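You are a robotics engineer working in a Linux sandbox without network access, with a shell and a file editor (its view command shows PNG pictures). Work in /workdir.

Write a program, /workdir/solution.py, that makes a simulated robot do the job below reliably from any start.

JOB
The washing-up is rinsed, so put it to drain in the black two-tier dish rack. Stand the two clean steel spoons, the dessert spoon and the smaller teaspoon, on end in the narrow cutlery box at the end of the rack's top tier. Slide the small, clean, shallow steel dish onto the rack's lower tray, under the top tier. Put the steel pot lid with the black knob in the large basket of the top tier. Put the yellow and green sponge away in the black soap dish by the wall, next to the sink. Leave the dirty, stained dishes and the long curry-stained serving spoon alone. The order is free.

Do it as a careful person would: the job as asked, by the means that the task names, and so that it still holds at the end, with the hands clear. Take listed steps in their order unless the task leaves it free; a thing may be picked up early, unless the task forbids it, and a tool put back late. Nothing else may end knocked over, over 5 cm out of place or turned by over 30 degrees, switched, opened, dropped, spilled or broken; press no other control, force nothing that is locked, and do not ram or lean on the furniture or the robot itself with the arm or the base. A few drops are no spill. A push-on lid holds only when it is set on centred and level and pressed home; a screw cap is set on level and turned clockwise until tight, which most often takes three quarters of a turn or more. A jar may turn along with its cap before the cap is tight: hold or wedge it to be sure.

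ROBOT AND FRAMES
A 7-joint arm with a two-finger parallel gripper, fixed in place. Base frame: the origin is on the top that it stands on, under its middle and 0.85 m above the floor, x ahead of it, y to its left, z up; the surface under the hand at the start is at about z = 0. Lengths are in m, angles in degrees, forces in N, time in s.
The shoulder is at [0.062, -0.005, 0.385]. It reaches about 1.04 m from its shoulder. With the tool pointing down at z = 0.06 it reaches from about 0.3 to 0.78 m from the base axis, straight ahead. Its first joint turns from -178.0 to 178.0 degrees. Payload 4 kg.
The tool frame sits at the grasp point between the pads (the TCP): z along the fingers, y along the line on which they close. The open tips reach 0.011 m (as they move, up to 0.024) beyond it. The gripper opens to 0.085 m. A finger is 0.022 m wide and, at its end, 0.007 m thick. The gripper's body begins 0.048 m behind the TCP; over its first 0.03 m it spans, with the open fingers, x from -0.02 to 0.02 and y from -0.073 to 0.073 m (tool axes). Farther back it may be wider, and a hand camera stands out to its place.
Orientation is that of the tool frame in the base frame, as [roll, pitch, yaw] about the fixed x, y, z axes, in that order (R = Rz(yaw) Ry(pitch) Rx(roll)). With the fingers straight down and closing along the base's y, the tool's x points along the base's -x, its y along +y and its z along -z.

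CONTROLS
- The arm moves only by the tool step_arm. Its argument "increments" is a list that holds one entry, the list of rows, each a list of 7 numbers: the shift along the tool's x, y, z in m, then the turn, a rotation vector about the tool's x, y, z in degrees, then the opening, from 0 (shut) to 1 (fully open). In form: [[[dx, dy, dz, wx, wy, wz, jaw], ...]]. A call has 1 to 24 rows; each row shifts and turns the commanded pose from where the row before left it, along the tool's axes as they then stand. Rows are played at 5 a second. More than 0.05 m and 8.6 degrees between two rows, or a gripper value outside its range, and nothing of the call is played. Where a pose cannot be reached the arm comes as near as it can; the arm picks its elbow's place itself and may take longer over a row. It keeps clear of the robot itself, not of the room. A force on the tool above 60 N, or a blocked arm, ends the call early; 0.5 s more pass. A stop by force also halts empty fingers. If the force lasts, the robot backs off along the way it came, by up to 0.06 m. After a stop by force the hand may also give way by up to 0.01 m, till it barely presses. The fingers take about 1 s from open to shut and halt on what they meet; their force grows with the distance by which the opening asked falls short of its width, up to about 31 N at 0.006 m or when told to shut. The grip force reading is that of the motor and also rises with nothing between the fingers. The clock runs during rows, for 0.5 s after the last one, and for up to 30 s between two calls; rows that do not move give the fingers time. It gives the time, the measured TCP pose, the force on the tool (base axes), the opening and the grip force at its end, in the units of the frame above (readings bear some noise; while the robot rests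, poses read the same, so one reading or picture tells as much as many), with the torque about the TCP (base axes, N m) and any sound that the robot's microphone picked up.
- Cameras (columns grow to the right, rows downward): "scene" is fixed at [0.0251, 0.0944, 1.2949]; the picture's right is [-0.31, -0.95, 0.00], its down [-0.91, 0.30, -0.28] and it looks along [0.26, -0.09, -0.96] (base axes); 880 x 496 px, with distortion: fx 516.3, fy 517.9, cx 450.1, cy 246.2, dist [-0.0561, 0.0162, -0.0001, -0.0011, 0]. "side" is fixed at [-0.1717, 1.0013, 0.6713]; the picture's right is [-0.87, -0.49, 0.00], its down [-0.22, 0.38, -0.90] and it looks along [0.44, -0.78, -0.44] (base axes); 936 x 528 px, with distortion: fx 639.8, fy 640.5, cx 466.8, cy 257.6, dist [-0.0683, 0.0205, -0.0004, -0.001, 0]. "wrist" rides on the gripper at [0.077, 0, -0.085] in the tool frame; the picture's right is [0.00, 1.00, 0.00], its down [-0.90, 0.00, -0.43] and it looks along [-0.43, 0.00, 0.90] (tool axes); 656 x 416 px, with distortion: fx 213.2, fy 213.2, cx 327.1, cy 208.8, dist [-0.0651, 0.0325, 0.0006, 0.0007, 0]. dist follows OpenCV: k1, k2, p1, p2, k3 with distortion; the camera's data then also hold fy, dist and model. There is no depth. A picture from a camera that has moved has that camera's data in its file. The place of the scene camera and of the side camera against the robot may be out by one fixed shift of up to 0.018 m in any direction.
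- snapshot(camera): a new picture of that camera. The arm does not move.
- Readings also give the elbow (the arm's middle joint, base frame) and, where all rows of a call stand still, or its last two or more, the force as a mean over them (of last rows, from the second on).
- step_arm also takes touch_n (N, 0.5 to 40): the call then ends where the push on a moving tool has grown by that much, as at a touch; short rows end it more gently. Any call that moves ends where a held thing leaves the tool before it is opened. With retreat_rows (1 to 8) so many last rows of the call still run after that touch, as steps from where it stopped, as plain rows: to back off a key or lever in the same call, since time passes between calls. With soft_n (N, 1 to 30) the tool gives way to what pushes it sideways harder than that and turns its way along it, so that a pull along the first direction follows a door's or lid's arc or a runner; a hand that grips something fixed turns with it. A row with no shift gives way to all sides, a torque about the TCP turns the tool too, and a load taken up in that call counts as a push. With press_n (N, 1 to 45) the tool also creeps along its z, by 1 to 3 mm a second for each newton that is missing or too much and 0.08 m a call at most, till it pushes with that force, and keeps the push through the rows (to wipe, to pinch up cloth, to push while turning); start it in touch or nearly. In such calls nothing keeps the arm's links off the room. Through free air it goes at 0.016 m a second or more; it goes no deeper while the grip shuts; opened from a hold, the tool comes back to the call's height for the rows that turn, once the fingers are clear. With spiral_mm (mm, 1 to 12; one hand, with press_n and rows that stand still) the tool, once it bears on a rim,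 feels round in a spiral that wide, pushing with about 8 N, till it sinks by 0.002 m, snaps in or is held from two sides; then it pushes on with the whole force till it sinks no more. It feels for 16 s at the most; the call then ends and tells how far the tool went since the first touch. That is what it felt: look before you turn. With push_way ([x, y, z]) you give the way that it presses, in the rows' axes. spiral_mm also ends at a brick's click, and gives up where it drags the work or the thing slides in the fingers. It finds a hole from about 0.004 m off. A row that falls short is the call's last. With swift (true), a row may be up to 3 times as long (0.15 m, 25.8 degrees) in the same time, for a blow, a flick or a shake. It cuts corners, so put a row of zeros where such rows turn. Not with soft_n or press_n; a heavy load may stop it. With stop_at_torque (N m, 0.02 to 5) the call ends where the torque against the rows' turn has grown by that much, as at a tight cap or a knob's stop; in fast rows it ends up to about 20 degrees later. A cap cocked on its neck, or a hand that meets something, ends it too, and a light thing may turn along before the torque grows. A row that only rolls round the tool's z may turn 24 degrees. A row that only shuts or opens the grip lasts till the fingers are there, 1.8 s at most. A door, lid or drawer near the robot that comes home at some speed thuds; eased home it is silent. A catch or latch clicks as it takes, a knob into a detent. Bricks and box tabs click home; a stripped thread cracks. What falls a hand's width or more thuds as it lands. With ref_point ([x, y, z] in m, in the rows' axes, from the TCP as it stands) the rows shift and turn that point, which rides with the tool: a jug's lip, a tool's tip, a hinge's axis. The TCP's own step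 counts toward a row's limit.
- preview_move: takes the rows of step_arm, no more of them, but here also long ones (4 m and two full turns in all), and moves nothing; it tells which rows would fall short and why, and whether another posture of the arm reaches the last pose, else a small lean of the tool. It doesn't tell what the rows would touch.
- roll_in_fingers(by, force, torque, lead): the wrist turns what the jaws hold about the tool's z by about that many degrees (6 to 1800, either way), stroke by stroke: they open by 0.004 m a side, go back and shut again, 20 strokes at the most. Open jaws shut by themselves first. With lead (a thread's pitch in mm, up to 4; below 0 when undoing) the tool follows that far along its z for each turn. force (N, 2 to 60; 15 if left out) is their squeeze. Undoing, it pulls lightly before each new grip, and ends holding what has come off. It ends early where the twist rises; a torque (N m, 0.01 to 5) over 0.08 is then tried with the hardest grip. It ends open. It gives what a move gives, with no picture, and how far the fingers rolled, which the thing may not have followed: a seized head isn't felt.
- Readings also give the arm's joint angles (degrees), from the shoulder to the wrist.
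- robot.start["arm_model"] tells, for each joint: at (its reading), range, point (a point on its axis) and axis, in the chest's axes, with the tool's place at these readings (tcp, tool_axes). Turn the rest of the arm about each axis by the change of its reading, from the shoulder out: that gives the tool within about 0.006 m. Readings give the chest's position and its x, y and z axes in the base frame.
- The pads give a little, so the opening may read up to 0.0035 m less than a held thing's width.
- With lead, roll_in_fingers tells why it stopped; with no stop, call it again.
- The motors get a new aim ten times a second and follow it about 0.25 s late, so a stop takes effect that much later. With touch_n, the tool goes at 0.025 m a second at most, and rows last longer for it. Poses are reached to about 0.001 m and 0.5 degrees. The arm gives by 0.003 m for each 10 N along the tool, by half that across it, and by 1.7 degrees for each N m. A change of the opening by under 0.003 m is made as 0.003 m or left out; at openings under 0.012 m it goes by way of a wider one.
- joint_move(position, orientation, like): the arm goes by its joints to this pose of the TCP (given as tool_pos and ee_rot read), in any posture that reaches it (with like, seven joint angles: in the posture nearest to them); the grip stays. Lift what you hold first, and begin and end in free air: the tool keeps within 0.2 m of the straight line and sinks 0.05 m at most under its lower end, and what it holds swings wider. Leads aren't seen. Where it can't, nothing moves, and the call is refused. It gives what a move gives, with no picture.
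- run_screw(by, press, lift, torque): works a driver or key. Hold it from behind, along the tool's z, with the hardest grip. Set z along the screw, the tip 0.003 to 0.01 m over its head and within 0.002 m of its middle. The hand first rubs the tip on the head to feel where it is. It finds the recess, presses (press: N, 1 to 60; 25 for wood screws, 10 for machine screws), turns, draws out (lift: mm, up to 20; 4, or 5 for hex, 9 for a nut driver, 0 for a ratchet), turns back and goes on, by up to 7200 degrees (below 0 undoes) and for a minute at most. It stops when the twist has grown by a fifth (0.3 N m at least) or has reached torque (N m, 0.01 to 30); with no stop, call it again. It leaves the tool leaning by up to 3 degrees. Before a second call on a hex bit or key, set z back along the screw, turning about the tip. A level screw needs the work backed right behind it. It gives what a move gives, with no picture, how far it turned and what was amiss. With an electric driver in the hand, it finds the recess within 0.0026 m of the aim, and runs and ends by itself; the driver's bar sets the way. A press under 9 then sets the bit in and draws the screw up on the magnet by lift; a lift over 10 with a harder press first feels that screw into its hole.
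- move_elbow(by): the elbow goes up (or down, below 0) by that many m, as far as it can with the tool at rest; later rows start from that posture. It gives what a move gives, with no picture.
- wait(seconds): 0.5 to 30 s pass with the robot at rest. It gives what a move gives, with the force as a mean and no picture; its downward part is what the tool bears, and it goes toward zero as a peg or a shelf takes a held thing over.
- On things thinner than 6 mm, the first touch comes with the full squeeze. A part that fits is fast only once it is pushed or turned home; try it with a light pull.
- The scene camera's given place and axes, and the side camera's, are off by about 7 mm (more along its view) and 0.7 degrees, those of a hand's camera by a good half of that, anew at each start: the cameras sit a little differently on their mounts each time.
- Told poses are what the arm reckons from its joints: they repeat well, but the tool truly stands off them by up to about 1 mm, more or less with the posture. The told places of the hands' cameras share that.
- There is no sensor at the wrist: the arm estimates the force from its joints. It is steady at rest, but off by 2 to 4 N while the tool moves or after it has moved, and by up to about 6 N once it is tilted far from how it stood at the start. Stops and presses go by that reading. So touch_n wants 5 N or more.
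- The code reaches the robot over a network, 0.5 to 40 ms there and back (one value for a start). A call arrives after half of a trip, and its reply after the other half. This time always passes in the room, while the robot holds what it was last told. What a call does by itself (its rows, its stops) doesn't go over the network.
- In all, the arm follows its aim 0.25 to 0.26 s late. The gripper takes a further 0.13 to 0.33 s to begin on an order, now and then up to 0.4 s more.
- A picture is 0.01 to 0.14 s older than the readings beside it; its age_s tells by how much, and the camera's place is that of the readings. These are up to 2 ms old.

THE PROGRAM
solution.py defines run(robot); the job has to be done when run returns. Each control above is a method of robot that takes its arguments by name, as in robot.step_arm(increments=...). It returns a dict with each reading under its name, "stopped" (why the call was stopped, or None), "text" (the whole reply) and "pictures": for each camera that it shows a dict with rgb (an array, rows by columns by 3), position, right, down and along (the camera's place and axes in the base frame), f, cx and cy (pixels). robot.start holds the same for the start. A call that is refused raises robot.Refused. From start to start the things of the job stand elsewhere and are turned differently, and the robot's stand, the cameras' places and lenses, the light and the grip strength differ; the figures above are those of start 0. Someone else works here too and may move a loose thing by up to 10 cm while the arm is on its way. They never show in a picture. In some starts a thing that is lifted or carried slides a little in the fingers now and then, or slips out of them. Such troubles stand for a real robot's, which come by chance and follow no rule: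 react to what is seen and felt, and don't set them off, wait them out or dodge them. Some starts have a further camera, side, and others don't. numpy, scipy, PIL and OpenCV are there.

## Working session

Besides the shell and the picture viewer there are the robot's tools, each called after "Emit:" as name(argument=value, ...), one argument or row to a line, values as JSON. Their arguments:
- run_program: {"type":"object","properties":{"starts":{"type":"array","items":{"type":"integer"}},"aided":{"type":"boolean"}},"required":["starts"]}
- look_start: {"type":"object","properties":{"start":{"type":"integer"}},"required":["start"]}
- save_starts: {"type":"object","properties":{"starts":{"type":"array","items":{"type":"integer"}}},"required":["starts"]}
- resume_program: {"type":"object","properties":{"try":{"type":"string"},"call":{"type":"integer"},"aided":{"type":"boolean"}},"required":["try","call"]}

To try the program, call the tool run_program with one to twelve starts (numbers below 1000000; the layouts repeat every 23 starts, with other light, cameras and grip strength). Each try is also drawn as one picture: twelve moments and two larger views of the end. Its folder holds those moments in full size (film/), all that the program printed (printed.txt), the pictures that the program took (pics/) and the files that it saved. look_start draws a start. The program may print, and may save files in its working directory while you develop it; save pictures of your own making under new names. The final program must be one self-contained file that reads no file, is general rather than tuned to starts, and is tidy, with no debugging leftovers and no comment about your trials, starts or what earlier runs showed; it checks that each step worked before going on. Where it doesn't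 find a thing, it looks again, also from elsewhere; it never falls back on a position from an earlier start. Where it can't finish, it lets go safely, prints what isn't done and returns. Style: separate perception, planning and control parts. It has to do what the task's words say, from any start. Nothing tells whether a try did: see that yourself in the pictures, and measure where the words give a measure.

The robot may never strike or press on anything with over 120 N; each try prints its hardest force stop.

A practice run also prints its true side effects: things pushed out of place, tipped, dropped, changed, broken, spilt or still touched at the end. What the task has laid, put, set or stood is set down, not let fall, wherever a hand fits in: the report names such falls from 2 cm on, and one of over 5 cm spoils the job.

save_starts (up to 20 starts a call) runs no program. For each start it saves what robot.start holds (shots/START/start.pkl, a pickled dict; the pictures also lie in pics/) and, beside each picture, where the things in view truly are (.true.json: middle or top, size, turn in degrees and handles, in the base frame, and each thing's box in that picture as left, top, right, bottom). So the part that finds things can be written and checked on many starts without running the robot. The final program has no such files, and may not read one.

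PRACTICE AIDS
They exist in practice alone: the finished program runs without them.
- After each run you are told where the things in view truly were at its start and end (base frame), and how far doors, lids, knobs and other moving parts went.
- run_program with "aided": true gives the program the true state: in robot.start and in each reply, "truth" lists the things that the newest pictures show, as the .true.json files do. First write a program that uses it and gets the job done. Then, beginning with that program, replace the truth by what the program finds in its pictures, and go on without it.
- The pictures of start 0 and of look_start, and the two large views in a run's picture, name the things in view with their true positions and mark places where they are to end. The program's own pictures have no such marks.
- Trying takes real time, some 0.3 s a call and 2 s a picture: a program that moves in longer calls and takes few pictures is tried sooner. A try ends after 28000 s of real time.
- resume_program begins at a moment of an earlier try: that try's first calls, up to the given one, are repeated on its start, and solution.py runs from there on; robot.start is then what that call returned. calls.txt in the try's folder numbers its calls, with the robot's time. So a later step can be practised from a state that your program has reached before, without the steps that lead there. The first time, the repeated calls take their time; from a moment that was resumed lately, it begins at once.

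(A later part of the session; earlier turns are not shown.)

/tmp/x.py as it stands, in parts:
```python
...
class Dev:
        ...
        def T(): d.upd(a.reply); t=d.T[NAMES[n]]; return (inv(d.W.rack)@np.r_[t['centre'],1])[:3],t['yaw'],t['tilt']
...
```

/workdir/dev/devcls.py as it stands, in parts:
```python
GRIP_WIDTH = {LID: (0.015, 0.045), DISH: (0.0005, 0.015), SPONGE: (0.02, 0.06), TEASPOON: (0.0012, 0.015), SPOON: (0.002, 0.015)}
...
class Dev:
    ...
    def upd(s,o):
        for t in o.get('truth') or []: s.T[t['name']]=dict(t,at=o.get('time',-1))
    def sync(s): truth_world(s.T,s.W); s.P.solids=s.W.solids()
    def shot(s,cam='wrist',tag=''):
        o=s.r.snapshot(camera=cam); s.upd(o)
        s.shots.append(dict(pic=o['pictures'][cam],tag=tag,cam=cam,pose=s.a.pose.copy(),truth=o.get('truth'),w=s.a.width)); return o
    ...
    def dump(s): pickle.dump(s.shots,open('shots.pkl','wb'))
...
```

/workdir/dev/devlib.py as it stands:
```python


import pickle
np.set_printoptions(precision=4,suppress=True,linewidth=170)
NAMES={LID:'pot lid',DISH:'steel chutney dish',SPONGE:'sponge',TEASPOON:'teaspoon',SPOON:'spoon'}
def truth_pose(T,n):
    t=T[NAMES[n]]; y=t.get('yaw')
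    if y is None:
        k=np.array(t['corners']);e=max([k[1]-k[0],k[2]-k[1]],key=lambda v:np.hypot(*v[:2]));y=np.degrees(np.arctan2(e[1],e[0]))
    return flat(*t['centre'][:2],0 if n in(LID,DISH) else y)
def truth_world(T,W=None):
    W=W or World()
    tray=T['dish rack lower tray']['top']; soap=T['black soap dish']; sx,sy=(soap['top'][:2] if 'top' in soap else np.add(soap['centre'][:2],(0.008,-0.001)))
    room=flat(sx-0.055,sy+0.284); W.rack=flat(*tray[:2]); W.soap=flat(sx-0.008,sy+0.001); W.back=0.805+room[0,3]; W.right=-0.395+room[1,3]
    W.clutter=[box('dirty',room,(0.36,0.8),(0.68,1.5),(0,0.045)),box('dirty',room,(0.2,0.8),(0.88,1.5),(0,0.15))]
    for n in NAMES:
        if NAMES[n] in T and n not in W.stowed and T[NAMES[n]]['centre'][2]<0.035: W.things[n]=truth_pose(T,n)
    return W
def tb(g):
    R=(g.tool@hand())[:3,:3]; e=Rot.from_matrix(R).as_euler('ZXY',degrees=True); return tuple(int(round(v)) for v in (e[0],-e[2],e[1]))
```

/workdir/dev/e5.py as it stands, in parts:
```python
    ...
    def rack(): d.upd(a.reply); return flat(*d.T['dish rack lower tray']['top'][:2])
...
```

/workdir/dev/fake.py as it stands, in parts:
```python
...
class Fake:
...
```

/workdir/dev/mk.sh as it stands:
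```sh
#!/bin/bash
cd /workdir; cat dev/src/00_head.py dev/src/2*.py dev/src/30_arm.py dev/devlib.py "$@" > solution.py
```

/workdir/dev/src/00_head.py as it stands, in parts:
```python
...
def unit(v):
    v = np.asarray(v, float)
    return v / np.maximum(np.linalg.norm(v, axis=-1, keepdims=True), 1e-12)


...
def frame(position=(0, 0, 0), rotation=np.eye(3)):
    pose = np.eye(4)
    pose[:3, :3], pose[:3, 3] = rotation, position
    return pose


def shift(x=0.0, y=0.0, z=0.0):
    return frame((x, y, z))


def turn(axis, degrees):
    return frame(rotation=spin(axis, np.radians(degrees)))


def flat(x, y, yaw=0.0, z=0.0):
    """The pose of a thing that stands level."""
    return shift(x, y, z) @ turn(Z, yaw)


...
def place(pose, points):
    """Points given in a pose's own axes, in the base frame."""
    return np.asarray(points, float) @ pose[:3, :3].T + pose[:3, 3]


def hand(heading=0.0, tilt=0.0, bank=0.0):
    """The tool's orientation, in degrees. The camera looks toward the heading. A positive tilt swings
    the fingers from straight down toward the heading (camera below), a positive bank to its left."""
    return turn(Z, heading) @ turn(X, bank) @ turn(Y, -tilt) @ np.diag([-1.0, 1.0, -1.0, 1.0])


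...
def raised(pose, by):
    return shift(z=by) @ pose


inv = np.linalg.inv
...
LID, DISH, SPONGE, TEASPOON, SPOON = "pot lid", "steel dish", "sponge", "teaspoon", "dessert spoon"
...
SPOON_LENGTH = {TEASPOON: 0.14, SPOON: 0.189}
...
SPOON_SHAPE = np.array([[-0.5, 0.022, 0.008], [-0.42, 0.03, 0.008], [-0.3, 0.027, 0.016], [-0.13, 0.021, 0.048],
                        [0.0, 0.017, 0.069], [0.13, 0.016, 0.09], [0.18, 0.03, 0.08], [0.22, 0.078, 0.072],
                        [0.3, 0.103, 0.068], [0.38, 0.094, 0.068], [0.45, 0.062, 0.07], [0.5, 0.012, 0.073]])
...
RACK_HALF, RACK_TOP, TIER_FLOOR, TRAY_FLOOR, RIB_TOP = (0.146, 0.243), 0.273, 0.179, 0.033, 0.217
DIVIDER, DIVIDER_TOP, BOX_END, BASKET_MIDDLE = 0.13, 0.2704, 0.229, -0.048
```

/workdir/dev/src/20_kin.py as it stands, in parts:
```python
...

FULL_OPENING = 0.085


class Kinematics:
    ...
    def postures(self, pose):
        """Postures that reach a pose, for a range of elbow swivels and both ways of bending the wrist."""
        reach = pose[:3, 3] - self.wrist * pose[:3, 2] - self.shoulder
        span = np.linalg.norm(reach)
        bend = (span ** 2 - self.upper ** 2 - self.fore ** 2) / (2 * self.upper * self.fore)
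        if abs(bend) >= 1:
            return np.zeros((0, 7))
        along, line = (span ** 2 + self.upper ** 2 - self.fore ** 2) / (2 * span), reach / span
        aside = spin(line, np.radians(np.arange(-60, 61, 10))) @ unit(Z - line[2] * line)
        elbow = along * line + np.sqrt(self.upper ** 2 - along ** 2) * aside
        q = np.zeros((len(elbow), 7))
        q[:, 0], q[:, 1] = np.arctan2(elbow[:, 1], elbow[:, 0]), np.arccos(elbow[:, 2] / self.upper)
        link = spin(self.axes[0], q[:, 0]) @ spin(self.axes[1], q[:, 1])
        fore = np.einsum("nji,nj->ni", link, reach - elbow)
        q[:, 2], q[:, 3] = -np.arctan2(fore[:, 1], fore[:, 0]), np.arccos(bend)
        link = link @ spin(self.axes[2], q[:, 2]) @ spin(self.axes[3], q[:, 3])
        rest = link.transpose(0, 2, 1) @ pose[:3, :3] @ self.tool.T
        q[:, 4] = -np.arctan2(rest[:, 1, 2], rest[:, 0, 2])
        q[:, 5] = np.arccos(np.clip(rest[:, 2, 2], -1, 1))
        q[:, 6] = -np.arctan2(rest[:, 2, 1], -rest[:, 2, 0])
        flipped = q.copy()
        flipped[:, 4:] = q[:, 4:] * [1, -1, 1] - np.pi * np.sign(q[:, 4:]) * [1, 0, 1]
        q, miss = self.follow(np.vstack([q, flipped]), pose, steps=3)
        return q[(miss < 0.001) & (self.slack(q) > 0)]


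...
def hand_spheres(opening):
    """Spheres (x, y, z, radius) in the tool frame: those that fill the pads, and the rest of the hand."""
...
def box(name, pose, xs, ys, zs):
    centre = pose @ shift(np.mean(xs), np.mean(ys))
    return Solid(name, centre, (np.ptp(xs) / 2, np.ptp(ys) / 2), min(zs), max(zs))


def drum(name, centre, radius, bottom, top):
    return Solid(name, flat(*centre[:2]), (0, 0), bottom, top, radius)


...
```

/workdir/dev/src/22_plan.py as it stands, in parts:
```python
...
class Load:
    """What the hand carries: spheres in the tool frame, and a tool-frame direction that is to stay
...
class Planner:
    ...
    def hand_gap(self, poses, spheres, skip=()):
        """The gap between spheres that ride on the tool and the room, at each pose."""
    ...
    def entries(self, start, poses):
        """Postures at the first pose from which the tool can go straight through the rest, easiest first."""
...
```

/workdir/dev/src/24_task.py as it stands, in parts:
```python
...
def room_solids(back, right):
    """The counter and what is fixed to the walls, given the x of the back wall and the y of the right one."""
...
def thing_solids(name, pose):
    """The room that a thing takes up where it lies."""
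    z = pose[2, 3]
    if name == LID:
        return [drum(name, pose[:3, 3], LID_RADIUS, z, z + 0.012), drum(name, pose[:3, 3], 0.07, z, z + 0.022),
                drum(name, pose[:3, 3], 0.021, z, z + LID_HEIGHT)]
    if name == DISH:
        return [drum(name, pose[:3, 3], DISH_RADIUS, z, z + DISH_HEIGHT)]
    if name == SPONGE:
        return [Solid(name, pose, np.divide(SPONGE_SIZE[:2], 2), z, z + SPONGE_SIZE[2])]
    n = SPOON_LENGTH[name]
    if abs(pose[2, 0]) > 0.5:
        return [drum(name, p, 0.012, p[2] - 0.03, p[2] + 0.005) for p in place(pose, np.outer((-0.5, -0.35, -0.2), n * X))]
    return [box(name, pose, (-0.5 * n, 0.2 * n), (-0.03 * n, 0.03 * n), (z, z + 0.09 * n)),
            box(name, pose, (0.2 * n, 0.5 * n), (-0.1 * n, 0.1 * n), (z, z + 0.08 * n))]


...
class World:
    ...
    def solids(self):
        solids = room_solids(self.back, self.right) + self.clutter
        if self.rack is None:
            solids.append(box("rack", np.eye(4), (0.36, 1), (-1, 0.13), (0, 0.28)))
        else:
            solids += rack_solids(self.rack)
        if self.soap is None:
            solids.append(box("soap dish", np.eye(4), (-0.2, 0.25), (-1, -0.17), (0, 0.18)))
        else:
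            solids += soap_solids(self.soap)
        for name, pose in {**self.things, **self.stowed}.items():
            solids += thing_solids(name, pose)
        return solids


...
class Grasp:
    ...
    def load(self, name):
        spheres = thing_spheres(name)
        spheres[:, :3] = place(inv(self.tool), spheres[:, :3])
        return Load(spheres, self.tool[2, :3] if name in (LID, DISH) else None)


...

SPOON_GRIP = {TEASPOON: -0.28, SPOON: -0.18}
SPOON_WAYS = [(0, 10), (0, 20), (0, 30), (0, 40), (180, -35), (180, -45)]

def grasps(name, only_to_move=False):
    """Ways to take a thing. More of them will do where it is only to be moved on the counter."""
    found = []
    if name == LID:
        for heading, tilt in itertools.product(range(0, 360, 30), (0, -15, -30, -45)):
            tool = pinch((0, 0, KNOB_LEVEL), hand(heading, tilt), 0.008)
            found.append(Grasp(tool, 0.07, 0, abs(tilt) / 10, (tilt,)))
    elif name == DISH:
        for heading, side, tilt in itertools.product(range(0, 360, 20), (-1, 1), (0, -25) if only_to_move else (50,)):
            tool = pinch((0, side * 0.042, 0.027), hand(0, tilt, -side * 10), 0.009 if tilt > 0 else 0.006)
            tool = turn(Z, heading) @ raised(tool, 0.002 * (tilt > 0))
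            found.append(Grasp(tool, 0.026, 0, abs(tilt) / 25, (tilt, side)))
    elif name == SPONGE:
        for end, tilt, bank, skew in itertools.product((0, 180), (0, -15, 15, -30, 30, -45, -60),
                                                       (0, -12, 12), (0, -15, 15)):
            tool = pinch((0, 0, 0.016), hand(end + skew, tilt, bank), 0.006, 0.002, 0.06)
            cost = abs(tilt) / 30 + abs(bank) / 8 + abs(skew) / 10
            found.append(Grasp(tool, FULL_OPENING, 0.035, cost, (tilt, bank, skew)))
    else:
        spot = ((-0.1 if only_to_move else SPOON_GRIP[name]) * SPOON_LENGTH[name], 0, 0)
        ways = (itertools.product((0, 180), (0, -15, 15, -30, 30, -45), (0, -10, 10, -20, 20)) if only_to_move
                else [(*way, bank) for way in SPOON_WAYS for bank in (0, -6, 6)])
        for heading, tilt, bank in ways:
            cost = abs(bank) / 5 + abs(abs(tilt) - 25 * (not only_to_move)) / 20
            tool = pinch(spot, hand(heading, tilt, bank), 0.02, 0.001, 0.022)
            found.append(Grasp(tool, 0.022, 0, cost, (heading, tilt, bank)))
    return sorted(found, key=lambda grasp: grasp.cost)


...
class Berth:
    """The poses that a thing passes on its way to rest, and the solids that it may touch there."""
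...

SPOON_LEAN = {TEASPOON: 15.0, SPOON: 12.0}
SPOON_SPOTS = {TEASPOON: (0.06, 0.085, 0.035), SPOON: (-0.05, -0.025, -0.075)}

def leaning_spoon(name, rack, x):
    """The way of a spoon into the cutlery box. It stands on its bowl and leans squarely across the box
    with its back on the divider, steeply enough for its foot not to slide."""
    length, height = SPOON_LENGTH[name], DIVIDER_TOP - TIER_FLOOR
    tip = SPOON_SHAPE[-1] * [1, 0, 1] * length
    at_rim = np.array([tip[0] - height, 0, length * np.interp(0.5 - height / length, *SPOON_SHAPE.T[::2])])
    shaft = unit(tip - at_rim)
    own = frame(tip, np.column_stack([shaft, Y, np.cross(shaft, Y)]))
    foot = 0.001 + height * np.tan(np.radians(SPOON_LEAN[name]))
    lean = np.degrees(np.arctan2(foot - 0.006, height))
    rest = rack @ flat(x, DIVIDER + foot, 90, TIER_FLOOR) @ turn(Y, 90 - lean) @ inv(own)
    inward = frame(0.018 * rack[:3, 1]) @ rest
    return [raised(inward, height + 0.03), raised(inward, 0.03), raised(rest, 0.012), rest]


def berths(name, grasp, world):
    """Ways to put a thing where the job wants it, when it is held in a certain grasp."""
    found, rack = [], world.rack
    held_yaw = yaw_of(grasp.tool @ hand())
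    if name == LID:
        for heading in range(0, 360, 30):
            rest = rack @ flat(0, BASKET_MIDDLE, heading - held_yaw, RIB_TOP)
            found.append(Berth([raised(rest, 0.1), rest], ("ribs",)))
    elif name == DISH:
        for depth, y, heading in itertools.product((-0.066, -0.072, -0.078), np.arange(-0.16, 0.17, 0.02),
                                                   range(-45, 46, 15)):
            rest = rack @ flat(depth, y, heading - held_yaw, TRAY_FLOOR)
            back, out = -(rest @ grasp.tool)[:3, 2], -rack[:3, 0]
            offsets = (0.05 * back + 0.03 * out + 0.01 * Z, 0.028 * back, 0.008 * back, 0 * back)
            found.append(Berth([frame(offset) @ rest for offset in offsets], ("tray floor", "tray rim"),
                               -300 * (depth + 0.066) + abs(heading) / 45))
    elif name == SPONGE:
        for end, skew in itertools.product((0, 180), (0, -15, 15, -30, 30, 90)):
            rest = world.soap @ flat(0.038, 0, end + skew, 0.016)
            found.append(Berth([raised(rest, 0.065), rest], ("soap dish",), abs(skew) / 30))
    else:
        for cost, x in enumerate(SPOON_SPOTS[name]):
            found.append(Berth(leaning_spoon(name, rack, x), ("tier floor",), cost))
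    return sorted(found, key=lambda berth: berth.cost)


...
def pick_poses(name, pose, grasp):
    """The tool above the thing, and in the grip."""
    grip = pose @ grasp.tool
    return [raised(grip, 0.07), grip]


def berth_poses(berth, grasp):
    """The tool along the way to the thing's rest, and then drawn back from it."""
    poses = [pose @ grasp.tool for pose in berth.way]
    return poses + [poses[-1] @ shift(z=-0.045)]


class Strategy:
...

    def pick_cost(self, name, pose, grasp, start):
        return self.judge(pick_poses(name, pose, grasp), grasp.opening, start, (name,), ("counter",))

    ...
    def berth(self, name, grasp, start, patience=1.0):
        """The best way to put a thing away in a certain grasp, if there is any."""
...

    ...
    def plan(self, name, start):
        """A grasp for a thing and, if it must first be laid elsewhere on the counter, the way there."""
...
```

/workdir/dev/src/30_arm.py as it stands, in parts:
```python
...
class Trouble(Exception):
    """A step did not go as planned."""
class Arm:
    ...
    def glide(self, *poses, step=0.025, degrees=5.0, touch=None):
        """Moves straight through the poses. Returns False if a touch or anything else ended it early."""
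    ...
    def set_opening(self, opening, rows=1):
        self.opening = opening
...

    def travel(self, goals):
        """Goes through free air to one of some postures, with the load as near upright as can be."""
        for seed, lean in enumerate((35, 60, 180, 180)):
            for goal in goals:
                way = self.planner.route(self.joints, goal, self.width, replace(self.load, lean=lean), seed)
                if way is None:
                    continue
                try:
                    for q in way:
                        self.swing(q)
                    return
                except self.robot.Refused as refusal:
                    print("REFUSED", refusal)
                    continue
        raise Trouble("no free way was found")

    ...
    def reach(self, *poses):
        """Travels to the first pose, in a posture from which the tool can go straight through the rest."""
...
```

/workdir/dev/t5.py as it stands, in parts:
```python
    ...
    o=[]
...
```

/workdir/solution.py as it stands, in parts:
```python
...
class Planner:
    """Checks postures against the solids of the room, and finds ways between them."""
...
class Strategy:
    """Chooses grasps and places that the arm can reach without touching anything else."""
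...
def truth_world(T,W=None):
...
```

View /tmp/m.png

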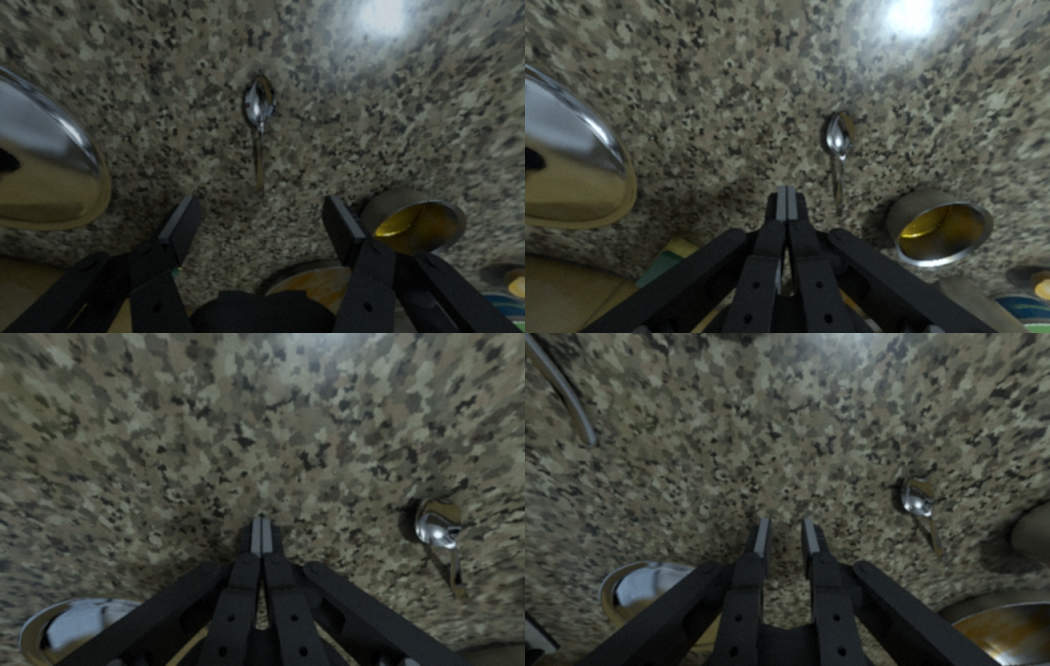

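```bash
cd /workdir
python - <<'EOF'
p='dev/src/24_task.py'; s=open(p).read()
a=s.index('SPOON_LEAN = '); b=s.index('def berths(')
s=s[:a]+'''def leaning_spoon(name, rack, x):
    """The way of a spoon into the cutlery box. It stands on its bowl, square to the end wall, and leans
    on it with its hollow side: that keeps its weight near its foot, so that the foot does not slide."""
    height, foot, gap = RACK_TOP - TIER_FLOOR, 0.03, 0.007
    tip = SPOON_SHAPE[-1] * [1, 0, 1] * SPOON_LENGTH[name]
    lean = np.degrees(np.arctan2(foot - gap, height))
    rest = rack @ flat(x, BOX_END - foot, 90, TIER_FLOOR) @ turn(Y, 90 + lean) @ shift(*-tip)
    inward = frame(-0.012 * rack[:3, 1]) @ rest
    return [raised(inward, height + 0.03), raised(inward, 0.035), raised(rest, 0.018), rest]


'''+s[b:]
s=s.replace('''        for cost, x in enumerate(SPOON_SPOTS[name]):
            found.append(Berth(leaning_spoon(name, rack, x), ("tier floor",), cost))
''','''        for x in np.arange(-0.093, 0.08, 0.012):
            cost = 40 * abs(x + (0.093 if name == TEASPOON else 0.021))
            found.append(Berth(leaning_spoon(name, rack, x), ("tier floor",), cost))
''')
s=s.replace("SPOON_GRIP = {TEASPOON: -0.28, SPOON: -0.18}\nSPOON_WAYS = [(0, 10), (0, 20), (0, 30), (0, 40), (180, -35), (180, -45)]","SPOON_GRIP = {TEASPOON: -0.32, SPOON: -0.18}\nSPOON_WAYS = [(180, -30), (180, -20), (180, -40)]")
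s=s.replace("abs(abs(tilt) - 25 * (not only_to_move)) / 20","abs(abs(tilt) - 28 * (not only_to_move)) / 20")
s=s.replace("0.02, 0.001, 0.022)","0.02, 0.0003, 0.022)")
s=s.replace('''        return [drum(name, p, 0.012, p[2] - 0.03, p[2] + 0.005) for p in place(pose, np.outer((-0.5, -0.35, -0.2), n * X))]''',
'''        shaft = place(pose, np.outer(np.linspace(-0.5, 0.3, 7), n * X))
        return [drum(name, p, 0.011, p[2] - 0.025, p[2] + 0.003) for p in shaft]''')
s=s.replace('''            solids.append(box("soap dish", np.eye(4), (-0.2, 0.25), (-1, -0.17), (0, 0.18)))''','''            solids.append(box("soap dish", np.eye(4), (-0.2, 0.25), (-1, -0.17), (0, 0.18)))
            solids += room_solids(self.back, self.right - 0.07)''')
open(p,'w').write(s)
EOF
dev/mk.sh; python dev/t5.py | sed -n '1,3p;12p;18p;24p'; python - <<'EOF'
import pickle,numpy as np
for i in range(23):
    s=pickle.load(open(f'/workdir/shots/{i}/start.pkl','rb')); print(i,s['tool_pos'],s['ee_rot'],list(s['pictures']),end=' | ' if i%2==0 else '\n')
EOF
cat dev/cam.py dev/cal.py
```

```text
0 [ 0.581 -0.138] ##########..... ############... ##########..... | #####.#.#.#.#.. ###########.#.. #########.#.#.. |
1 [ 0.543 -0.188] #########...... ############### ############### | ###.#.#.#.#.#.. ###########.#.. ############### |
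2 [ 0.578 -0.138] ##########..... ############... ###########.... | #######.#.#.#.. ###########.#.. #########.#.#.. |
11 [ 0.531 -0.188] ##########..... ############### ############### | #####.#.#.#.#.. #############.. ############### |
17 [ 0.648 -0.138] ####........... ######......... #####.......... | ......#.#.#.#.. ..#.#.#.#.#.#.. ....#.#.#.#.#.. |
[(180, -40, 0), (180, -30, 0), (180, -20, 0)]
0 [0.4359, 0.2429, 0.4209] [-180.0, 0.0, -180.0] ['scene', 'wrist', 'side'] | 1 [0.362, 0.2141, 0.453] [-179.9, 0.1, 180.0] ['scene', 'wrist', 'side']
2 [0.4338, -0.1533, 0.4717] [180.0, 0.1, 180.0] ['scene', 'wrist', 'side'] | 3 [0.424, 0.1794, 0.4995] [179.9, 0.0, 180.0] ['scene', 'wrist', 'side']
4 [0.238, 0.3662, 0.4622] [180.0, 0.0, 180.0] ['scene', 'wrist', 'side'] | 5 [0.3805, 0.2574, 0.4583] [-180.0, 0.0, -179.9] ['scene', 'wrist', 'side']
6 [0.2187, 0.3064, 0.472] [180.0, 0.0, 179.9] ['scene', 'wrist', 'side'] | 7 [0.2192, 0.3791, 0.417] [-180.0, 0.0, -180.0] ['scene', 'wrist', 'side']
8 [0.3967, 0.2319, 0.4411] [-179.9, 0.0, 180.0] ['scene', 'wrist', 'side'] | 9 [0.233, 0.3934, 0.4093] [-180.0, 0.0, 179.9] ['scene', 'wrist', 'side']
10 [0.3781, 0.252, 0.4724] [180.0, 0.0, 180.0] ['scene', 'wrist', 'side'] | 11 [0.2802, 0.3649, 0.4228] [180.0, 0.0, 179.9] ['scene', 'wrist', 'side']
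12 [0.4339, -0.1922, 0.4536] [180.0, 0.0, -179.9] ['scene', 'wrist', 'side'] | 13 [0.4414, -0.1444, 0.4759] [179.9, 0.2, -180.0] ['scene', 'wrist', 'side']
14 [0.4408, -0.1325, 0.4652] [-179.9, 0.1, -180.0] ['scene', 'wrist', 'side'] | 15 [0.2102, 0.4086, 0.4305] [-180.0, 0.0, -180.0] ['scene', 'wrist', 'side']
16 [0.4332, -0.1549, 0.42] [180.0, 0.0, 180.0] ['scene', 'wrist', 'side'] | 17 [0.2335, 0.2956, 0.482] [179.9, 0.0, 179.9] ['scene', 'wrist', 'side']
18 [0.4408, -0.1306, 0.3994] [180.0, 0.0, 180.0] ['scene', 'wrist', 'side'] | 19 [0.4392, 0.2317, 0.4637] [179.9, 0.0, 179.9] ['scene', 'wrist', 'side']
20 [0.2, 0.4135, 0.4053] [-180.0, -0.1, -179.9] ['scene', 'wrist', 'side'] | 21 [0.2222, 0.4027, 0.4456] [-180.0, 0.0, 179.9] ['scene', 'wrist', 'side']
22 [0.3552, 0.3137, 0.4569] [180.0, 0.0, 179.9] ['scene', 'wrist', 'side'] | import numpy as np,cv2,json,pickle
class Cam:
    def __init__(s,p):
        s.rgb=p.get('rgb'); s.c=np.array(p['position'],float); s.A=np.array([p['right'],p['down'],p['along']],float)
        s.K=np.array([[p['f'],0,p['cx']],[0,p.get('fy',p['f']),p['cy']],[0,0,1.]]); s.d=np.array(p.get('dist',[0]*5),float)
    def proj(s,P):
        P=np.asarray(P,float); q=(P-s.c)@s.A.T; z=np.maximum(q[...,2],1e-6); x=q[...,0]/z;y=q[...,1]/z
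        r2=x*x+y*y;k1,k2,p1,p2,k3=s.d; g=1+k1*r2+k2*r2*r2+k3*r2**3
        return np.stack([(x*g+2*p1*x*y+p2*(r2+2*x*x))*s.K[0,0]+s.K[0,2],(y*g+p1*(r2+2*y*y)+2*p2*x*y)*s.K[1,1]+s.K[1,2]],-1)
    def ray(s,uv):
        n=cv2.undistortPointsIter(np.array(uv,float).reshape(-1,1,2),s.K,s.d,None,None,(3,50,1e-9)).reshape(-1,2)
        d=np.c_[n,np.ones(len(n))]@s.A; return d/np.linalg.norm(d,axis=1,keepdims=True)
    def hit(s,uv,z=0,axis=2):
        d=s.ray(uv); return s.c+d*((z-s.c[axis])/d[:,axis])[:,None]
    def ortho(s,x0,x1,y0,y1,z,res,img=None):
        X,Y=np.meshgrid(np.arange(x1,x0,-res),np.arange(y1,y0,-res),indexing='ij')
        uv=s.proj(np.stack([X,Y,np.full_like(X,z)],-1)).astype(np.float32)
        return cv2.remap(s.rgb if img is None else img,uv[...,0],uv[...,1],cv2.INTER_LINEAR)
def load(f):
    p=json.load(open(f+'.json')); p['rgb']=cv2.imread(f+'.png')[...,::-1].copy(); return Cam(p)
def tri(obs):
    A=np.zeros((3,3));b=np.zeros(3);L=[]
    for c,uv in obs:
        d=c.ray(uv)[0];M=np.eye(3)-np.outer(d,d);A+=M;b+=M@c.c;L.append((M,c.c))
    P=np.linalg.solve(A,b); return np.round(P,4),np.round([np.linalg.norm(M@(P-c)) for M,c in L],4)
def gam(i,g=0.55): return (255*(i/255.)**g).astype(np.uint8)
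def save(f,rgb): cv2.imwrite(f,rgb[...,::-1])
import sys; sys.path.insert(0,'dev')
from cam import *
from scipy.optimize import least_squares
from scipy.spatial.transform import Rotation as Rot
import time
def matches(cams,res=0.001,box=(0.2,0.78,0.15,0.7)):
    x0,x1,y0,y1=box
    X,Y=np.meshgrid(np.arange(x1,x0,-res),np.arange(y1,y0,-res),indexing='ij'); P=np.stack([X,Y,0*X],-1)
    O=[];M=[]
    for c in cams:
        uv=c.proj(P).astype(np.float32); g=np.log(cv2.cvtColor(c.rgb,cv2.COLOR_RGB2GRAY).astype(np.float32)+8)
        o=cv2.remap(g,uv[...,0],uv[...,1],cv2.INTER_LINEAR); o=cv2.GaussianBlur(o,(0,0),1)-cv2.GaussianBlur(o,(0,0),5)
        O.append(o); M.append((uv[...,0]>2)&(uv[...,0]<653)&(uv[...,1]>2)&(uv[...,1]<240+np.clip(70-abs(uv[...,0]-327),0,1)*100)&((P-c.c)@c.A[2]>0.05))
    out=[];h=16;s=16
    for a in range(len(cams)):
      for b in range(a+1,len(cams)):
        m=cv2.erode((M[a]&M[b]).astype(np.uint8),np.ones((2*h+1,2*h+1)))
        for i in range(h+s,X.shape[0]-h-s-1,24):
          for j in range(h+s,X.shape[1]-h-s-1,24):
            if not m[i,j]: continue
            r=cv2.matchTemplate(O[b][i-h-s:i+h+s+1,j-h-s:j+h+s+1],O[a][i-h:i+h+1,j-h:j+h+1],cv2.TM_CCOEFF_NORMED)
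            u,v=np.unravel_index(r.argmax(),r.shape)
            if r[u,v]<0.7 or min(u,v)==0 or max(u,v)==2*s: continue
            du=0.5*(r[u-1,v]-r[u+1,v])/(r[u-1,v]-2*r[u,v]+r[u+1,v]); dv=0.5*(r[u,v-1]-r[u,v+1])/(r[u,v-1]-2*r[u,v]+r[u,v+1])
            out.append((a,b,cams[a].proj(P[i,j]),cams[b].proj(P[i,j]-res*np.array([u+du-s,v+dv-s,0]))))
    return out
def fit(cams,m,intr=False,z=False):
    a=np.array([k[0] for k in m]);b=np.array([k[1] for k in m]);ua=np.array([k[2] for k in m]);ub=np.array([k[3] for k in m])
    C=np.array([c.c for c in cams]);A=np.array([c.A for c in cams])
    def pts(x,i,uv):
        K=cams[0].K.copy();d=cams[0].d.copy()
        if intr: K[0,0]+=x[7];K[1,1]+=x[7];K[0,2]+=x[8];K[1,2]+=x[9];d[0]+=x[10]
        n=cv2.undistortPointsIter(uv.reshape(-1,1,2),K,d,None,None,(3,50,1e-9)).reshape(-1,2)
        r=np.einsum('ni,nij->nj',Rot.from_rotvec(x[3:6]).apply(np.c_[n,np.ones(len(n))]),A[i]); c=C[i]+np.einsum('i,nij->nj',x[:3],A[i])
        return (c+r*(((x[6] if z else 0)-c[:,2])/r[:,2])[:,None])[:,:2]
    f=lambda x: np.r_[(pts(x,a,ua)-pts(x,b,ub)).ravel(),1e-6*x]
    r=least_squares(f,np.zeros(11),loss='cauchy',f_scale=0.0007,x_scale=[1e-3]*7+[1,1,1,.01])
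    print(len(m),'before',np.median(abs(f(np.zeros(11))))*1000,'after',np.median(abs(r.fun))*1000,'t',np.round(r.x[:3]*1000,2),'r',np.round(np.degrees(r.x[3:6]),2),'z',round(r.x[6]*1000,2),np.round(r.x[7:],3))
    return r.x
def fixed(c,x):
    c=Cam(dict(position=c.c+x[:3]@c.A,right=[0]*3,down=[0]*3,along=[0]*3,f=c.K[0,0],cx=c.K[0,2],cy=c.K[1,2],dist=c.d,rgb=c.rgb)) if 0 else __import__('copy').copy(c)
    c.c=c.c+x[:3]@c.A; c.A=Rot.from_rotvec(x[3:6]).as_matrix().T@c.A; return c
if __name__=='__main__':
    S=[s for s in pickle.load(open('runs/004_start0/shots.pkl','rb')) if s['tag']=='cal']
    cams=[Cam(s['pic']) for s in S]
    t=time.time(); m=matches(cams); print(time.time()-t)
    fit(cams,m); fit(cams,m,z=True); x=fit(cams,m,True,True)
    x=fit(cams,m); np.save('dev/he0.npy',x)
    S=pickle.load(open('runs/003_start0/shots.pkl','rb'))[:7]
    cams=[Cam(s['pic']) for s in S]; m=matches(cams); fit(cams,m)
```

```bash
cd /workdir; python - <<'EOF'
p='dev/src/24_task.py'; s=open(p).read()
s=s.replace('''    def pick_cost(self, name, pose, grasp, start):''','''    def viewpoint(self, eye, heading, start):
        """A tool pose in free air that puts the camera at a point, or near it, and has it look down."""
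        spheres = np.vstack(hand_spheres(FULL_OPENING))
        toward = unit((np.array([0.35, 0.3, 0]) - eye) * [1, 1, 0])
        for by, aside, tilt in itertools.product((0, 0.03, 0.06, 0.1), (0, 25, -25, 60, -60), (-12, 5, -25)):
            pose = shift(*(eye + by * toward)) @ hand(heading + aside, tilt) @ shift(*-CAMERA_SPOT)
            if self.planner.hand_gap([pose], spheres)[0] > 0.035 and len(self.planner.entries(start, [pose])[0]):
                return pose
        return None

    def pick_cost(self, name, pose, grasp, start):''')
open(p,'w').write(s)
p='dev/src/20_kin.py'; s=open(p).read()
s=s.replace("FULL_OPENING = 0.085\n","FULL_OPENING = 0.085\nCAMERA_SPOT = np.array([0.077, 0, -0.085])\n")
open(p,'w').write(s)
p='dev/src/30_arm.py'; s=open(p).read()
s=s.replace('print("REFUSED", refusal)','print("REFUSED", refusal, np.degrees(self.joints).round(), np.degrees(q).round())')
open(p,'w').write(s)
EOF
cat > dev/a2.py <<'EOF'
RACK_VIEWS=[(0.5,-0.16,0.6,0),(0.55,0.02,0.55,-60)]
SOAP_VIEWS=[(0.2,-0.22,0.42,-100),(0.05,-0.22,0.42,-90)]
COUNTER_VIEWS=[(0.27,0.27,0.3,30),(0.44,0.25,0.3,0),(0.62,0.28,0.3,20),(0.62,0.5,0.3,-15),(0.47,0.45,0.3,50),(0.52,0.66,0.3,70),(0.3,0.6,0.3,60),(0.16,0.42,0.3,100)]
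class Dev2(Dev):
    def line(s,tag,n):
        s.upd(s.a.reply); t=s.T[NAMES[n]]; a=s.a
        old='' if t['at']>=a.reply['time']-0.01 else ' OLD'
        print(f"  {tag:7s} t{a.reply['time']:.0f} w{a.width:.4f} inhand {np.round(place(inv(a.pose),t['centre'])*1000).astype(int)} at {t['centre']} yaw {t.get('yaw')} tilt {t.get('tilt')}{old}",(a.stopped or '')[:60],a.reply.get('sound') or '')
    def views(s,vs,tag):
        for *eye,h in vs:
            p=s.S.viewpoint(np.array(eye),h,s.a.joints)
            if p is None: print('no view',eye); continue
            s.a.reach(p); s.shot('wrist',tag)
    def check(s,n,tag):
        s.line(tag,n)
        if s.a.width<GRIP_WIDTH[n][0] or (n==SPONGE and 'left' in (s.a.stopped or '')): raise Trouble('lost')
    def pick(s,n):
        a=s.a
        for k in range(4):
            s.sync(); g,st=s.S.plan(n,a.joints); pose=s.W.things[n]
            if g is None: raise Trouble('no plan')
            print(n,'grasp',tb(g),'stage' if st else '')
            hover,grip=pick_poses(n,pose,g)
            a.reach(hover,grip); s.shot('wrist','hover '+n); s.sync()
            if np.abs(s.W.things[n]-pose)[:3,3].max()<0.003: break
            print('MOVED on the way',pose[:2,3],s.W.things[n][:2,3])
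        a.opening=g.opening
        if n in SPOON_LENGTH:
            if a.glide(raised(grip,0.006),touch=6): a.glide(raised(grip,-0.005),step=0.0015,touch=5)
        else: a.glide(grip,touch=6)
        s.line('at',n); s.shot('wrist','at '+n); s.sync()
        if np.abs(s.W.things[n]-pose)[:3,3].max()>0.004:
            print('MOVED in descent',pose[:2,3],s.W.things[n][:2,3]); a.glide(hover); raise Trouble('moved')
        a.set_opening(g.closed,2); s.line('shut',n)
        del s.W.things[n]; s.P.solids=s.W.solids(); a.load=g.load(n)
        a.glide(hover,step=0.015); s.check(n,'lifted'); s.shot('wrist','held '+n)
        return g,st
    def put(s,n,g,b):
        a=s.a; poses=berth_poses(b,g); rest=poses[-2]
        swing=a.swing
        def sw(q): swing(q); s.check(n,'swing')
        a.swing=sw
        try: a.reach(*poses)
        finally: del a.swing
        s.shot('wrist','above '+n); box_='tier floor' in b.rests_on
        ok=a.glide(*poses[1:-2],raised(rest,0.012),touch=6); s.check(n,'near')
        if ok: a.glide(raised(rest,0.003 if box_ and n==TEASPOON else -0.01),step=0.0015,touch=5); s.check(n,'touch')
        print('   dz',(a.pose[2,3]-rest[2,3]).round(4))
        if a.stopped: a.glide(raised(a.pose,0.001))
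        s.shot('wrist','down '+n)
        a.set_opening(g.opening,5); a.load=Load(); s.line('open',n)
        a.glide(a.aim@shift(z=-0.045),step=0.01)
        if n==DISH: a.glide(poses[0],step=0.01)
        s.line('after',n); a.set_opening(FULL_OPENING) if n!=DISH else 0; s.shot('wrist','after '+n)
    def do(s,n):
        for k in range(5):
            try:
                g,st=s.pick(n); b=st or s.S.berth(n,g,s.a.joints)
                s.put(n,g,b)
                if st is None:
                    s.W.stowed[n]=b.way[-1]; s.P.solids=s.W.solids(); return
            except Trouble as e:
                a=s.a; print('TROUBLE',e,'|',a.reply['text'][:300].replace('\n',' ') if str(e)=='lost' else ''); a.load=Load(); a.set_opening(0.05,3); s.shot('wrist','lost '+n); s.shot('scene','lost '+n); s.line('lies',n); s.sync()
                if n not in s.W.things or str(e)=='no plan': return
def run(robot):
    d=Dev2(robot)
    try:
        d.views(RACK_VIEWS,'rack'); d.views(SOAP_VIEWS,'soap'); d.views(COUNTER_VIEWS,'counter')
        for n in (LID,DISH,SPONGE,TEASPOON,SPOON): d.do(n)
        d.views(RACK_VIEWS[::-1],'end')
    finally: d.dump()
EOF
dev/mk.sh dev/devcls.py dev/a2.py; python dev/fake.py 0 2>&1 | head -24; cat dev/fakeall.sh
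```

```text
   jm [ 0.58 -0.16  0.52] [ -18.   32.    0.   42.   -2.  101. -162.] travel 303
   jm [ 0.58 -0.03  0.45] [ -9.  35.   0.  50. -10. 102. 128.] travel 290
   jm [ 0.36 -0.26  0.36] [-41.  15.  -1.  97.   0.  69. 120.] travel 48
   jm [ 0.15 -0.29  0.34] [-68.   2.   0. 118.   5.  58. 121.] travel 27
   jm [ 0.08 -0.3   0.34] [-83.   1.   0. 120.   3.  56. 142.] travel 21
   jm [ 0.01 -0.3   0.34] [-97.   0.   0. 119.   2.  56. 161.] travel 20
   jm [ 0.05 -0.29  0.31] [-92.   5.  -3. 122.   3.  52. 140.] travel 21
   jm [ 0.29 -0.2   0.3 ] [-48.  10.  -9. 117.   3.  55. 147.] travel 44
   jm [0.38 0.05 0.29] [ -4.  15. -15. 113.   4.  58. 155.] travel 44
   jm [0.32 0.3  0.2 ] [ 35.  36. -17. 101.   7.  56. 156.] travel 39
   jm [0.5  0.25 0.2 ] [ 26.  46.   0.  79.  -6.  67. 156.] travel 22
   jm [0.7  0.31 0.22] [ 23.  63. -11.  37.  11.  76. 170.] travel 42
   jm [0.63 0.44 0.2 ] [ 33.  69.  -0.  28. -12.  80.  74.] travel 96
   jm [0.68 0.68 0.38] [ 34.  61.  -8.  45. -63.  32.  43.] travel 52
   jm [0.72 0.58 0.34] [  36.   53.  -16.   62. -115.  -16.   12.] travel 52
   jm [0.52 0.51 0.22] [  41.   61.  -23.   44. -159.  -73.   -7.] travel 58
no view [0.52, 0.66, 0.3]
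   jm [0.34 0.67 0.22] [  64.   69.  -21.   25. -159.  -83.  -12.] travel 23
   jm [0.15 0.48 0.2 ] [  67.   47.  -27.   81. -156.  -69.    1.] travel 57
pot lid grasp (30, 0, 0) 
   jm [0.62 0.31 0.13] [  20.   63.  -22.   57. -158.  -63.  -11.] travel 47
  at      t84 w0.0700 inhand [ 0  0 29] at [0.624, 0.311, 0.028] yaw 101.0 tilt 0  
  shut    t84 w0.0000 inhand [ 0  0 29] at [0.624, 0.311, 0.028] yaw 101.0 tilt 0  
  lifted  t86 w0.0000 inhand [ 0  0 99] at [0.624, 0.311, 0.028] yaw 101.0 tilt 0  
#!/bin/bash
cd /workdir; seq 0 22 | xargs -P2 -I{} sh -c 'OMP_NUM_THREADS=1 python3 dev/fake.py {} > /tmp/f{}.txt 2>&1; echo {} $(grep -c jm /tmp/f{}.txt) $(grep "^start\|!!\|^Trouble\|Error" /tmp/f{}.txt)' | sort -n | paste - - 
```

```bash
cd /workdir; python - <<'EOF'
p='dev/a2.py'; s=open(p).read()
a=s.index('class Dev2')
s='''RACK_VIEWS=[(0.6,-0.16,0.6,180),(0.55,0.02,0.55,-110)]
SOAP_VIEWS=[(0.2,-0.24,0.42,-150),(0.08,-0.25,0.42,-150)]
COUNTER_VIEWS=[(0.3,0.26,0.3,-100),(0.46,0.27,0.3,-130),(0.65,0.28,0.3,180),(0.66,0.5,0.3,-150),(0.5,0.46,0.3,160),(0.52,0.66,0.3,-140),(0.31,0.62,0.3,180),(0.17,0.43,0.3,-170)]
'''+s[a:]
open(p,'w').write(s)
EOF
dev/mk.sh dev/devcls.py dev/a2.py; for i in 0 1; do python dev/fake.py $i 2>&1 | sed '/grasp/q'; done
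```

```text
   jm [ 0.54 -0.16  0.5 ] [-21.  19.   0.  68.  -4.  82.  21.] travel 119
   jm [ 0.53 -0.03  0.45] [-12.  20.   0.  75. -12.  84.  83.] travel 62
   jm [ 0.14 -0.25  0.32] [  1.  21. 109. 128. -33.  69. 130.] travel 109
   jm [ 0.02 -0.26  0.32] [-111.    3.    0.  122.  -12.   61.  123.] travel 112
   jm [ 0.25 -0.21  0.32] [-61.   3.  -0. 123. -14.  55.  99.] travel 50
   jm [0.36 0.01 0.31] [-12.   3.  -1. 124. -15.  50.  75.] travel 50
   jm [0.29 0.2  0.2 ] [ 32.  17.  -0. 137. -27.  20.  73.] travel 44
   jm [0.42 0.23 0.2 ] [ 28.  26.  -0. 119. -11.  24.  31.] travel 42
   jm [0.59 0.28 0.2 ] [ 31.  44.  -0.  82.   9.  44. -37.] travel 67
   jm [0.61 0.47 0.2 ] [ 41.  59.  -0.  49.   3.  60. -13.] travel 34
   jm [0.45 0.48 0.2 ] [ 57.  50.  -0.  69.  14.  59. -84.] travel 71
   jm [0.48 0.62 0.2 ] [ 58.  64.  -0.  37.   4.  67. -19.] travel 65
   jm [0.25 0.62 0.2 ] [ 78.  55.  -0.  58.  13.  65. -84.] travel 65
   jm [0.11 0.42 0.2 ] [  78.   32.  -19.  110.   33.   43. -109.] travel 52
pot lid grasp (90, 0, 0) 
   jm [ 0.44 -0.06  0.45] [-20.   9.  -8.  89.  -4.  79.  76.] travel 64
   jm [ 0.54 -0.16  0.5 ] [-21.  19.   0.  68.  -4.  82.  21.] travel 55
   jm [ 0.53 -0.03  0.45] [-12.  20.   0.  75. -12.  84.  83.] travel 62
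   jm [ 0.15 -0.27  0.32] [-84.   6.   0. 119. -13.  61. 120.] travel 72
   jm [ 0.03 -0.28  0.32] [-106.    9.    0.  116.   -9.   65.  140.] travel 22
   jm [ 0.28 -0.21  0.34] [-51.   7.   2. 113. -10.  65. 118.] travel 55
   jm [0.38 0.05 0.36] [  4.   6.   4. 110. -10.  66.  96.] travel 55
   jm [0.29 0.2  0.2 ] [ 32.  17.  -0. 137. -27.  20.  73.] travel 46
   jm [0.42 0.23 0.2 ] [ 29.  26.  -0. 119. -11.  24.  31.] travel 42
   jm [0.59 0.28 0.2 ] [ 31.  44.  -0.  82.   9.  44. -37.] travel 67
   jm [0.61 0.47 0.2 ] [ 41.  59.  -0.  48.   3.  60. -13.] travel 34
   jm [0.45 0.48 0.2 ] [ 57.  50.  -0.  69.  14.  59. -84.] travel 71
   jm [0.48 0.62 0.2 ] [ 58.  64.  -0.  37.   4.  67. -19.] travel 65
   jm [0.25 0.62 0.2 ] [ 78.  55.  -0.  58.  13.  65. -84.] travel 65
   jm [0.11 0.42 0.2 ] [  78.   32.  -19.  110.   33.   43. -109.] travel 52
pot lid grasp (90, 0, 0) 
```

```bash
cd /workdir; python - <<'EOF'
p='dev/src/20_kin.py'; s=open(p).read()
s=s.replace('''        q[:, 0], q[:, 1] = np.arctan2(elbow[:, 1], elbow[:, 0]), np.arccos(elbow[:, 2] / self.upper)
''','''        ahead = np.where(elbow[:, :2] @ line[:2] < 0, -1, 1)
        q[:, 0] = np.arctan2(ahead * elbow[:, 1], ahead * elbow[:, 0])
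        q[:, 1] = ahead * np.arccos(np.clip(elbow[:, 2] / self.upper, -1, 1))
''')
open(p,'w').write(s)
EOF
dev/mk.sh dev/devcls.py dev/a2.py; for i in 0; do python dev/fake.py $i 2>&1 | sed '/grasp/q' | head -7; done; cat > dev/t7.py <<'EOF'
import sys,time; sys.path.insert(0,'dev')
M={}; exec(open('solution.py').read(),M); globals().update(M)
from fake import Fake
for i in range(23):
    r=Fake(i,M); T={t['name']:t for t in r.start['truth']}; W=truth_world(T); P=Planner(r.K); S=Strategy(P,W); o=[]; t=time.time(); q=np.radians([40,40,0,80,0,60,0])
    for n in NAMES:
        P.solids=W.solids(); g,st=S.plan(n,q)
        if g is None: o.append('NONE'); continue
        o.append(str(tb(g)).replace(' ','')+('S' if st else ''))
        if st: W.things[n]=st.way[-1]; P.solids=W.solids(); g,st=S.plan(n,q)
        del W.things[n]; P.solids=W.solids(); b=S.berth(n,g,q); W.stowed[n]=b.way[-1]
        if n in SPOON_LENGTH: o[-1]+=f"@{(inv(W.rack)@b.way[-1])[0,3]:.3f}"
    print(i,*o,round(time.time()-t,1))
EOF
python dev/t7.py
```

```text
   jm [ 0.54 -0.16  0.5 ] [-21.  19.   0.  68.  -4.  82.  21.] travel 119
   jm [ 0.53 -0.03  0.45] [-12.  20.   0.  75. -12.  84.  83.] travel 62
   jm [ 0.14 -0.25  0.32] [-86.  -1.   0. 126. -15.  56.  99.] travel 74
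   jm [ 0.02 -0.26  0.32] [-111.    3.    0.  122.  -12.   61.  123.] travel 25
   jm [ 0.25 -0.21  0.32] [-61.   3.  -0. 123. -14.  55.  99.] travel 50
   jm [0.36 0.01 0.31] [-12.   3.  -1. 124. -15.  50.  75.] travel 50
   jm [0.29 0.2  0.2 ] [ 32.  17.  -0. 137. -27.  20.  73.] travel 44
0 (-150,0,0) (180,50,-10) (0,-30,0) (0,0,0)S@-0.093 (180,-30,0)@-0.021 2.2
1 (-150,0,0) (-160,50,-10) (180,0,0) (180,-30,0)@-0.093 (180,-30,0)@-0.021 1.3
2 (-150,0,0) (160,50,-10) (15,-45,-12)S (0,0,0)S@-0.093 (180,-30,0)@-0.021 2.4
3 (-150,0,0) (160,50,-10) (0,15,0) (180,-20,-6)@-0.093 (180,-20,6)@-0.021 1.5
4 (-150,0,0) (-160,50,-10) (180,-30,0) (180,-30,0)@-0.093 (0,0,0)S@-0.021 2.0
5 (-150,0,0) (160,50,-10) (180,0,0) (180,-30,0)@-0.093 (180,-20,6)@-0.021 1.5
6 (-150,0,0) (-160,50,-10) (15,-30,0) (180,-30,0)@-0.093 (180,0,0)S@-0.021 1.8
7 (-150,0,0) (-160,50,-10) (0,15,0) (180,-20,6)@-0.093 (180,0,0)S@-0.021 2.0
8 (-150,0,0) (180,50,-10) (180,0,0) (180,-30,0)@-0.093 (180,-20,0)@-0.021 1.3
9 (-150,0,0) (180,50,-10) (180,-30,0) (180,-30,0)@-0.093 (180,-30,0)@-0.021 1.4
10 (-150,0,0) (-140,50,-10) (0,15,0) (0,0,0)S@-0.093 (180,-30,0)@-0.021 2.2
11 (-150,0,0) (180,50,-10) (180,0,0) (180,-30,0)@-0.093 (180,-30,0)@-0.021 1.3
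12 (-150,0,0) (120,50,10) (0,-30,-12)S (0,0,0)S@-0.093 (180,-30,0)@-0.021 2.1
13 (-150,0,0) (160,50,-10) (180,-30,12)S (0,0,-10)S@-0.093 (180,-20,0)@-0.021 2.1
14 (-150,0,0) (180,50,-10) (0,-60,0)S (180,-20,6)@-0.093 (180,-30,0)@-0.021 1.8
15 (-150,0,0) (180,50,-10) (0,0,0) (180,-20,-6)@-0.093 (180,15,0)S@-0.021 1.7
16 (-150,0,0) (-120,50,-10) (0,0,0) (180,-30,0)@-0.093 (180,-30,0)@-0.021 1.4
17 (-150,0,0) (160,50,-10) (0,0,-12) (0,0,0)S@-0.093 (180,-30,0)@-0.033 2.1
18 (-150,0,0) (180,50,-10) (15,-30,0) (0,0,0)S@-0.093 (0,0,0)S@-0.021 2.3
19 (-150,0,0) (-160,50,-10) (0,15,0) (180,-30,0)@-0.093 (180,-30,0)@-0.021 1.6
20 (-150,0,0) (-120,50,-10) (180,-30,0) (0,0,0)S@-0.093 (180,-30,0)@-0.021 1.9
21 (-150,0,0) (-120,50,-10) (0,0,-12) (180,-30,0)@-0.093 (180,-30,6)@-0.021 1.4
22 (-150,0,0) (160,50,-10) (0,0,-12) (0,0,0)S@-0.093 (180,-30,0)@-0.021 2.2
```

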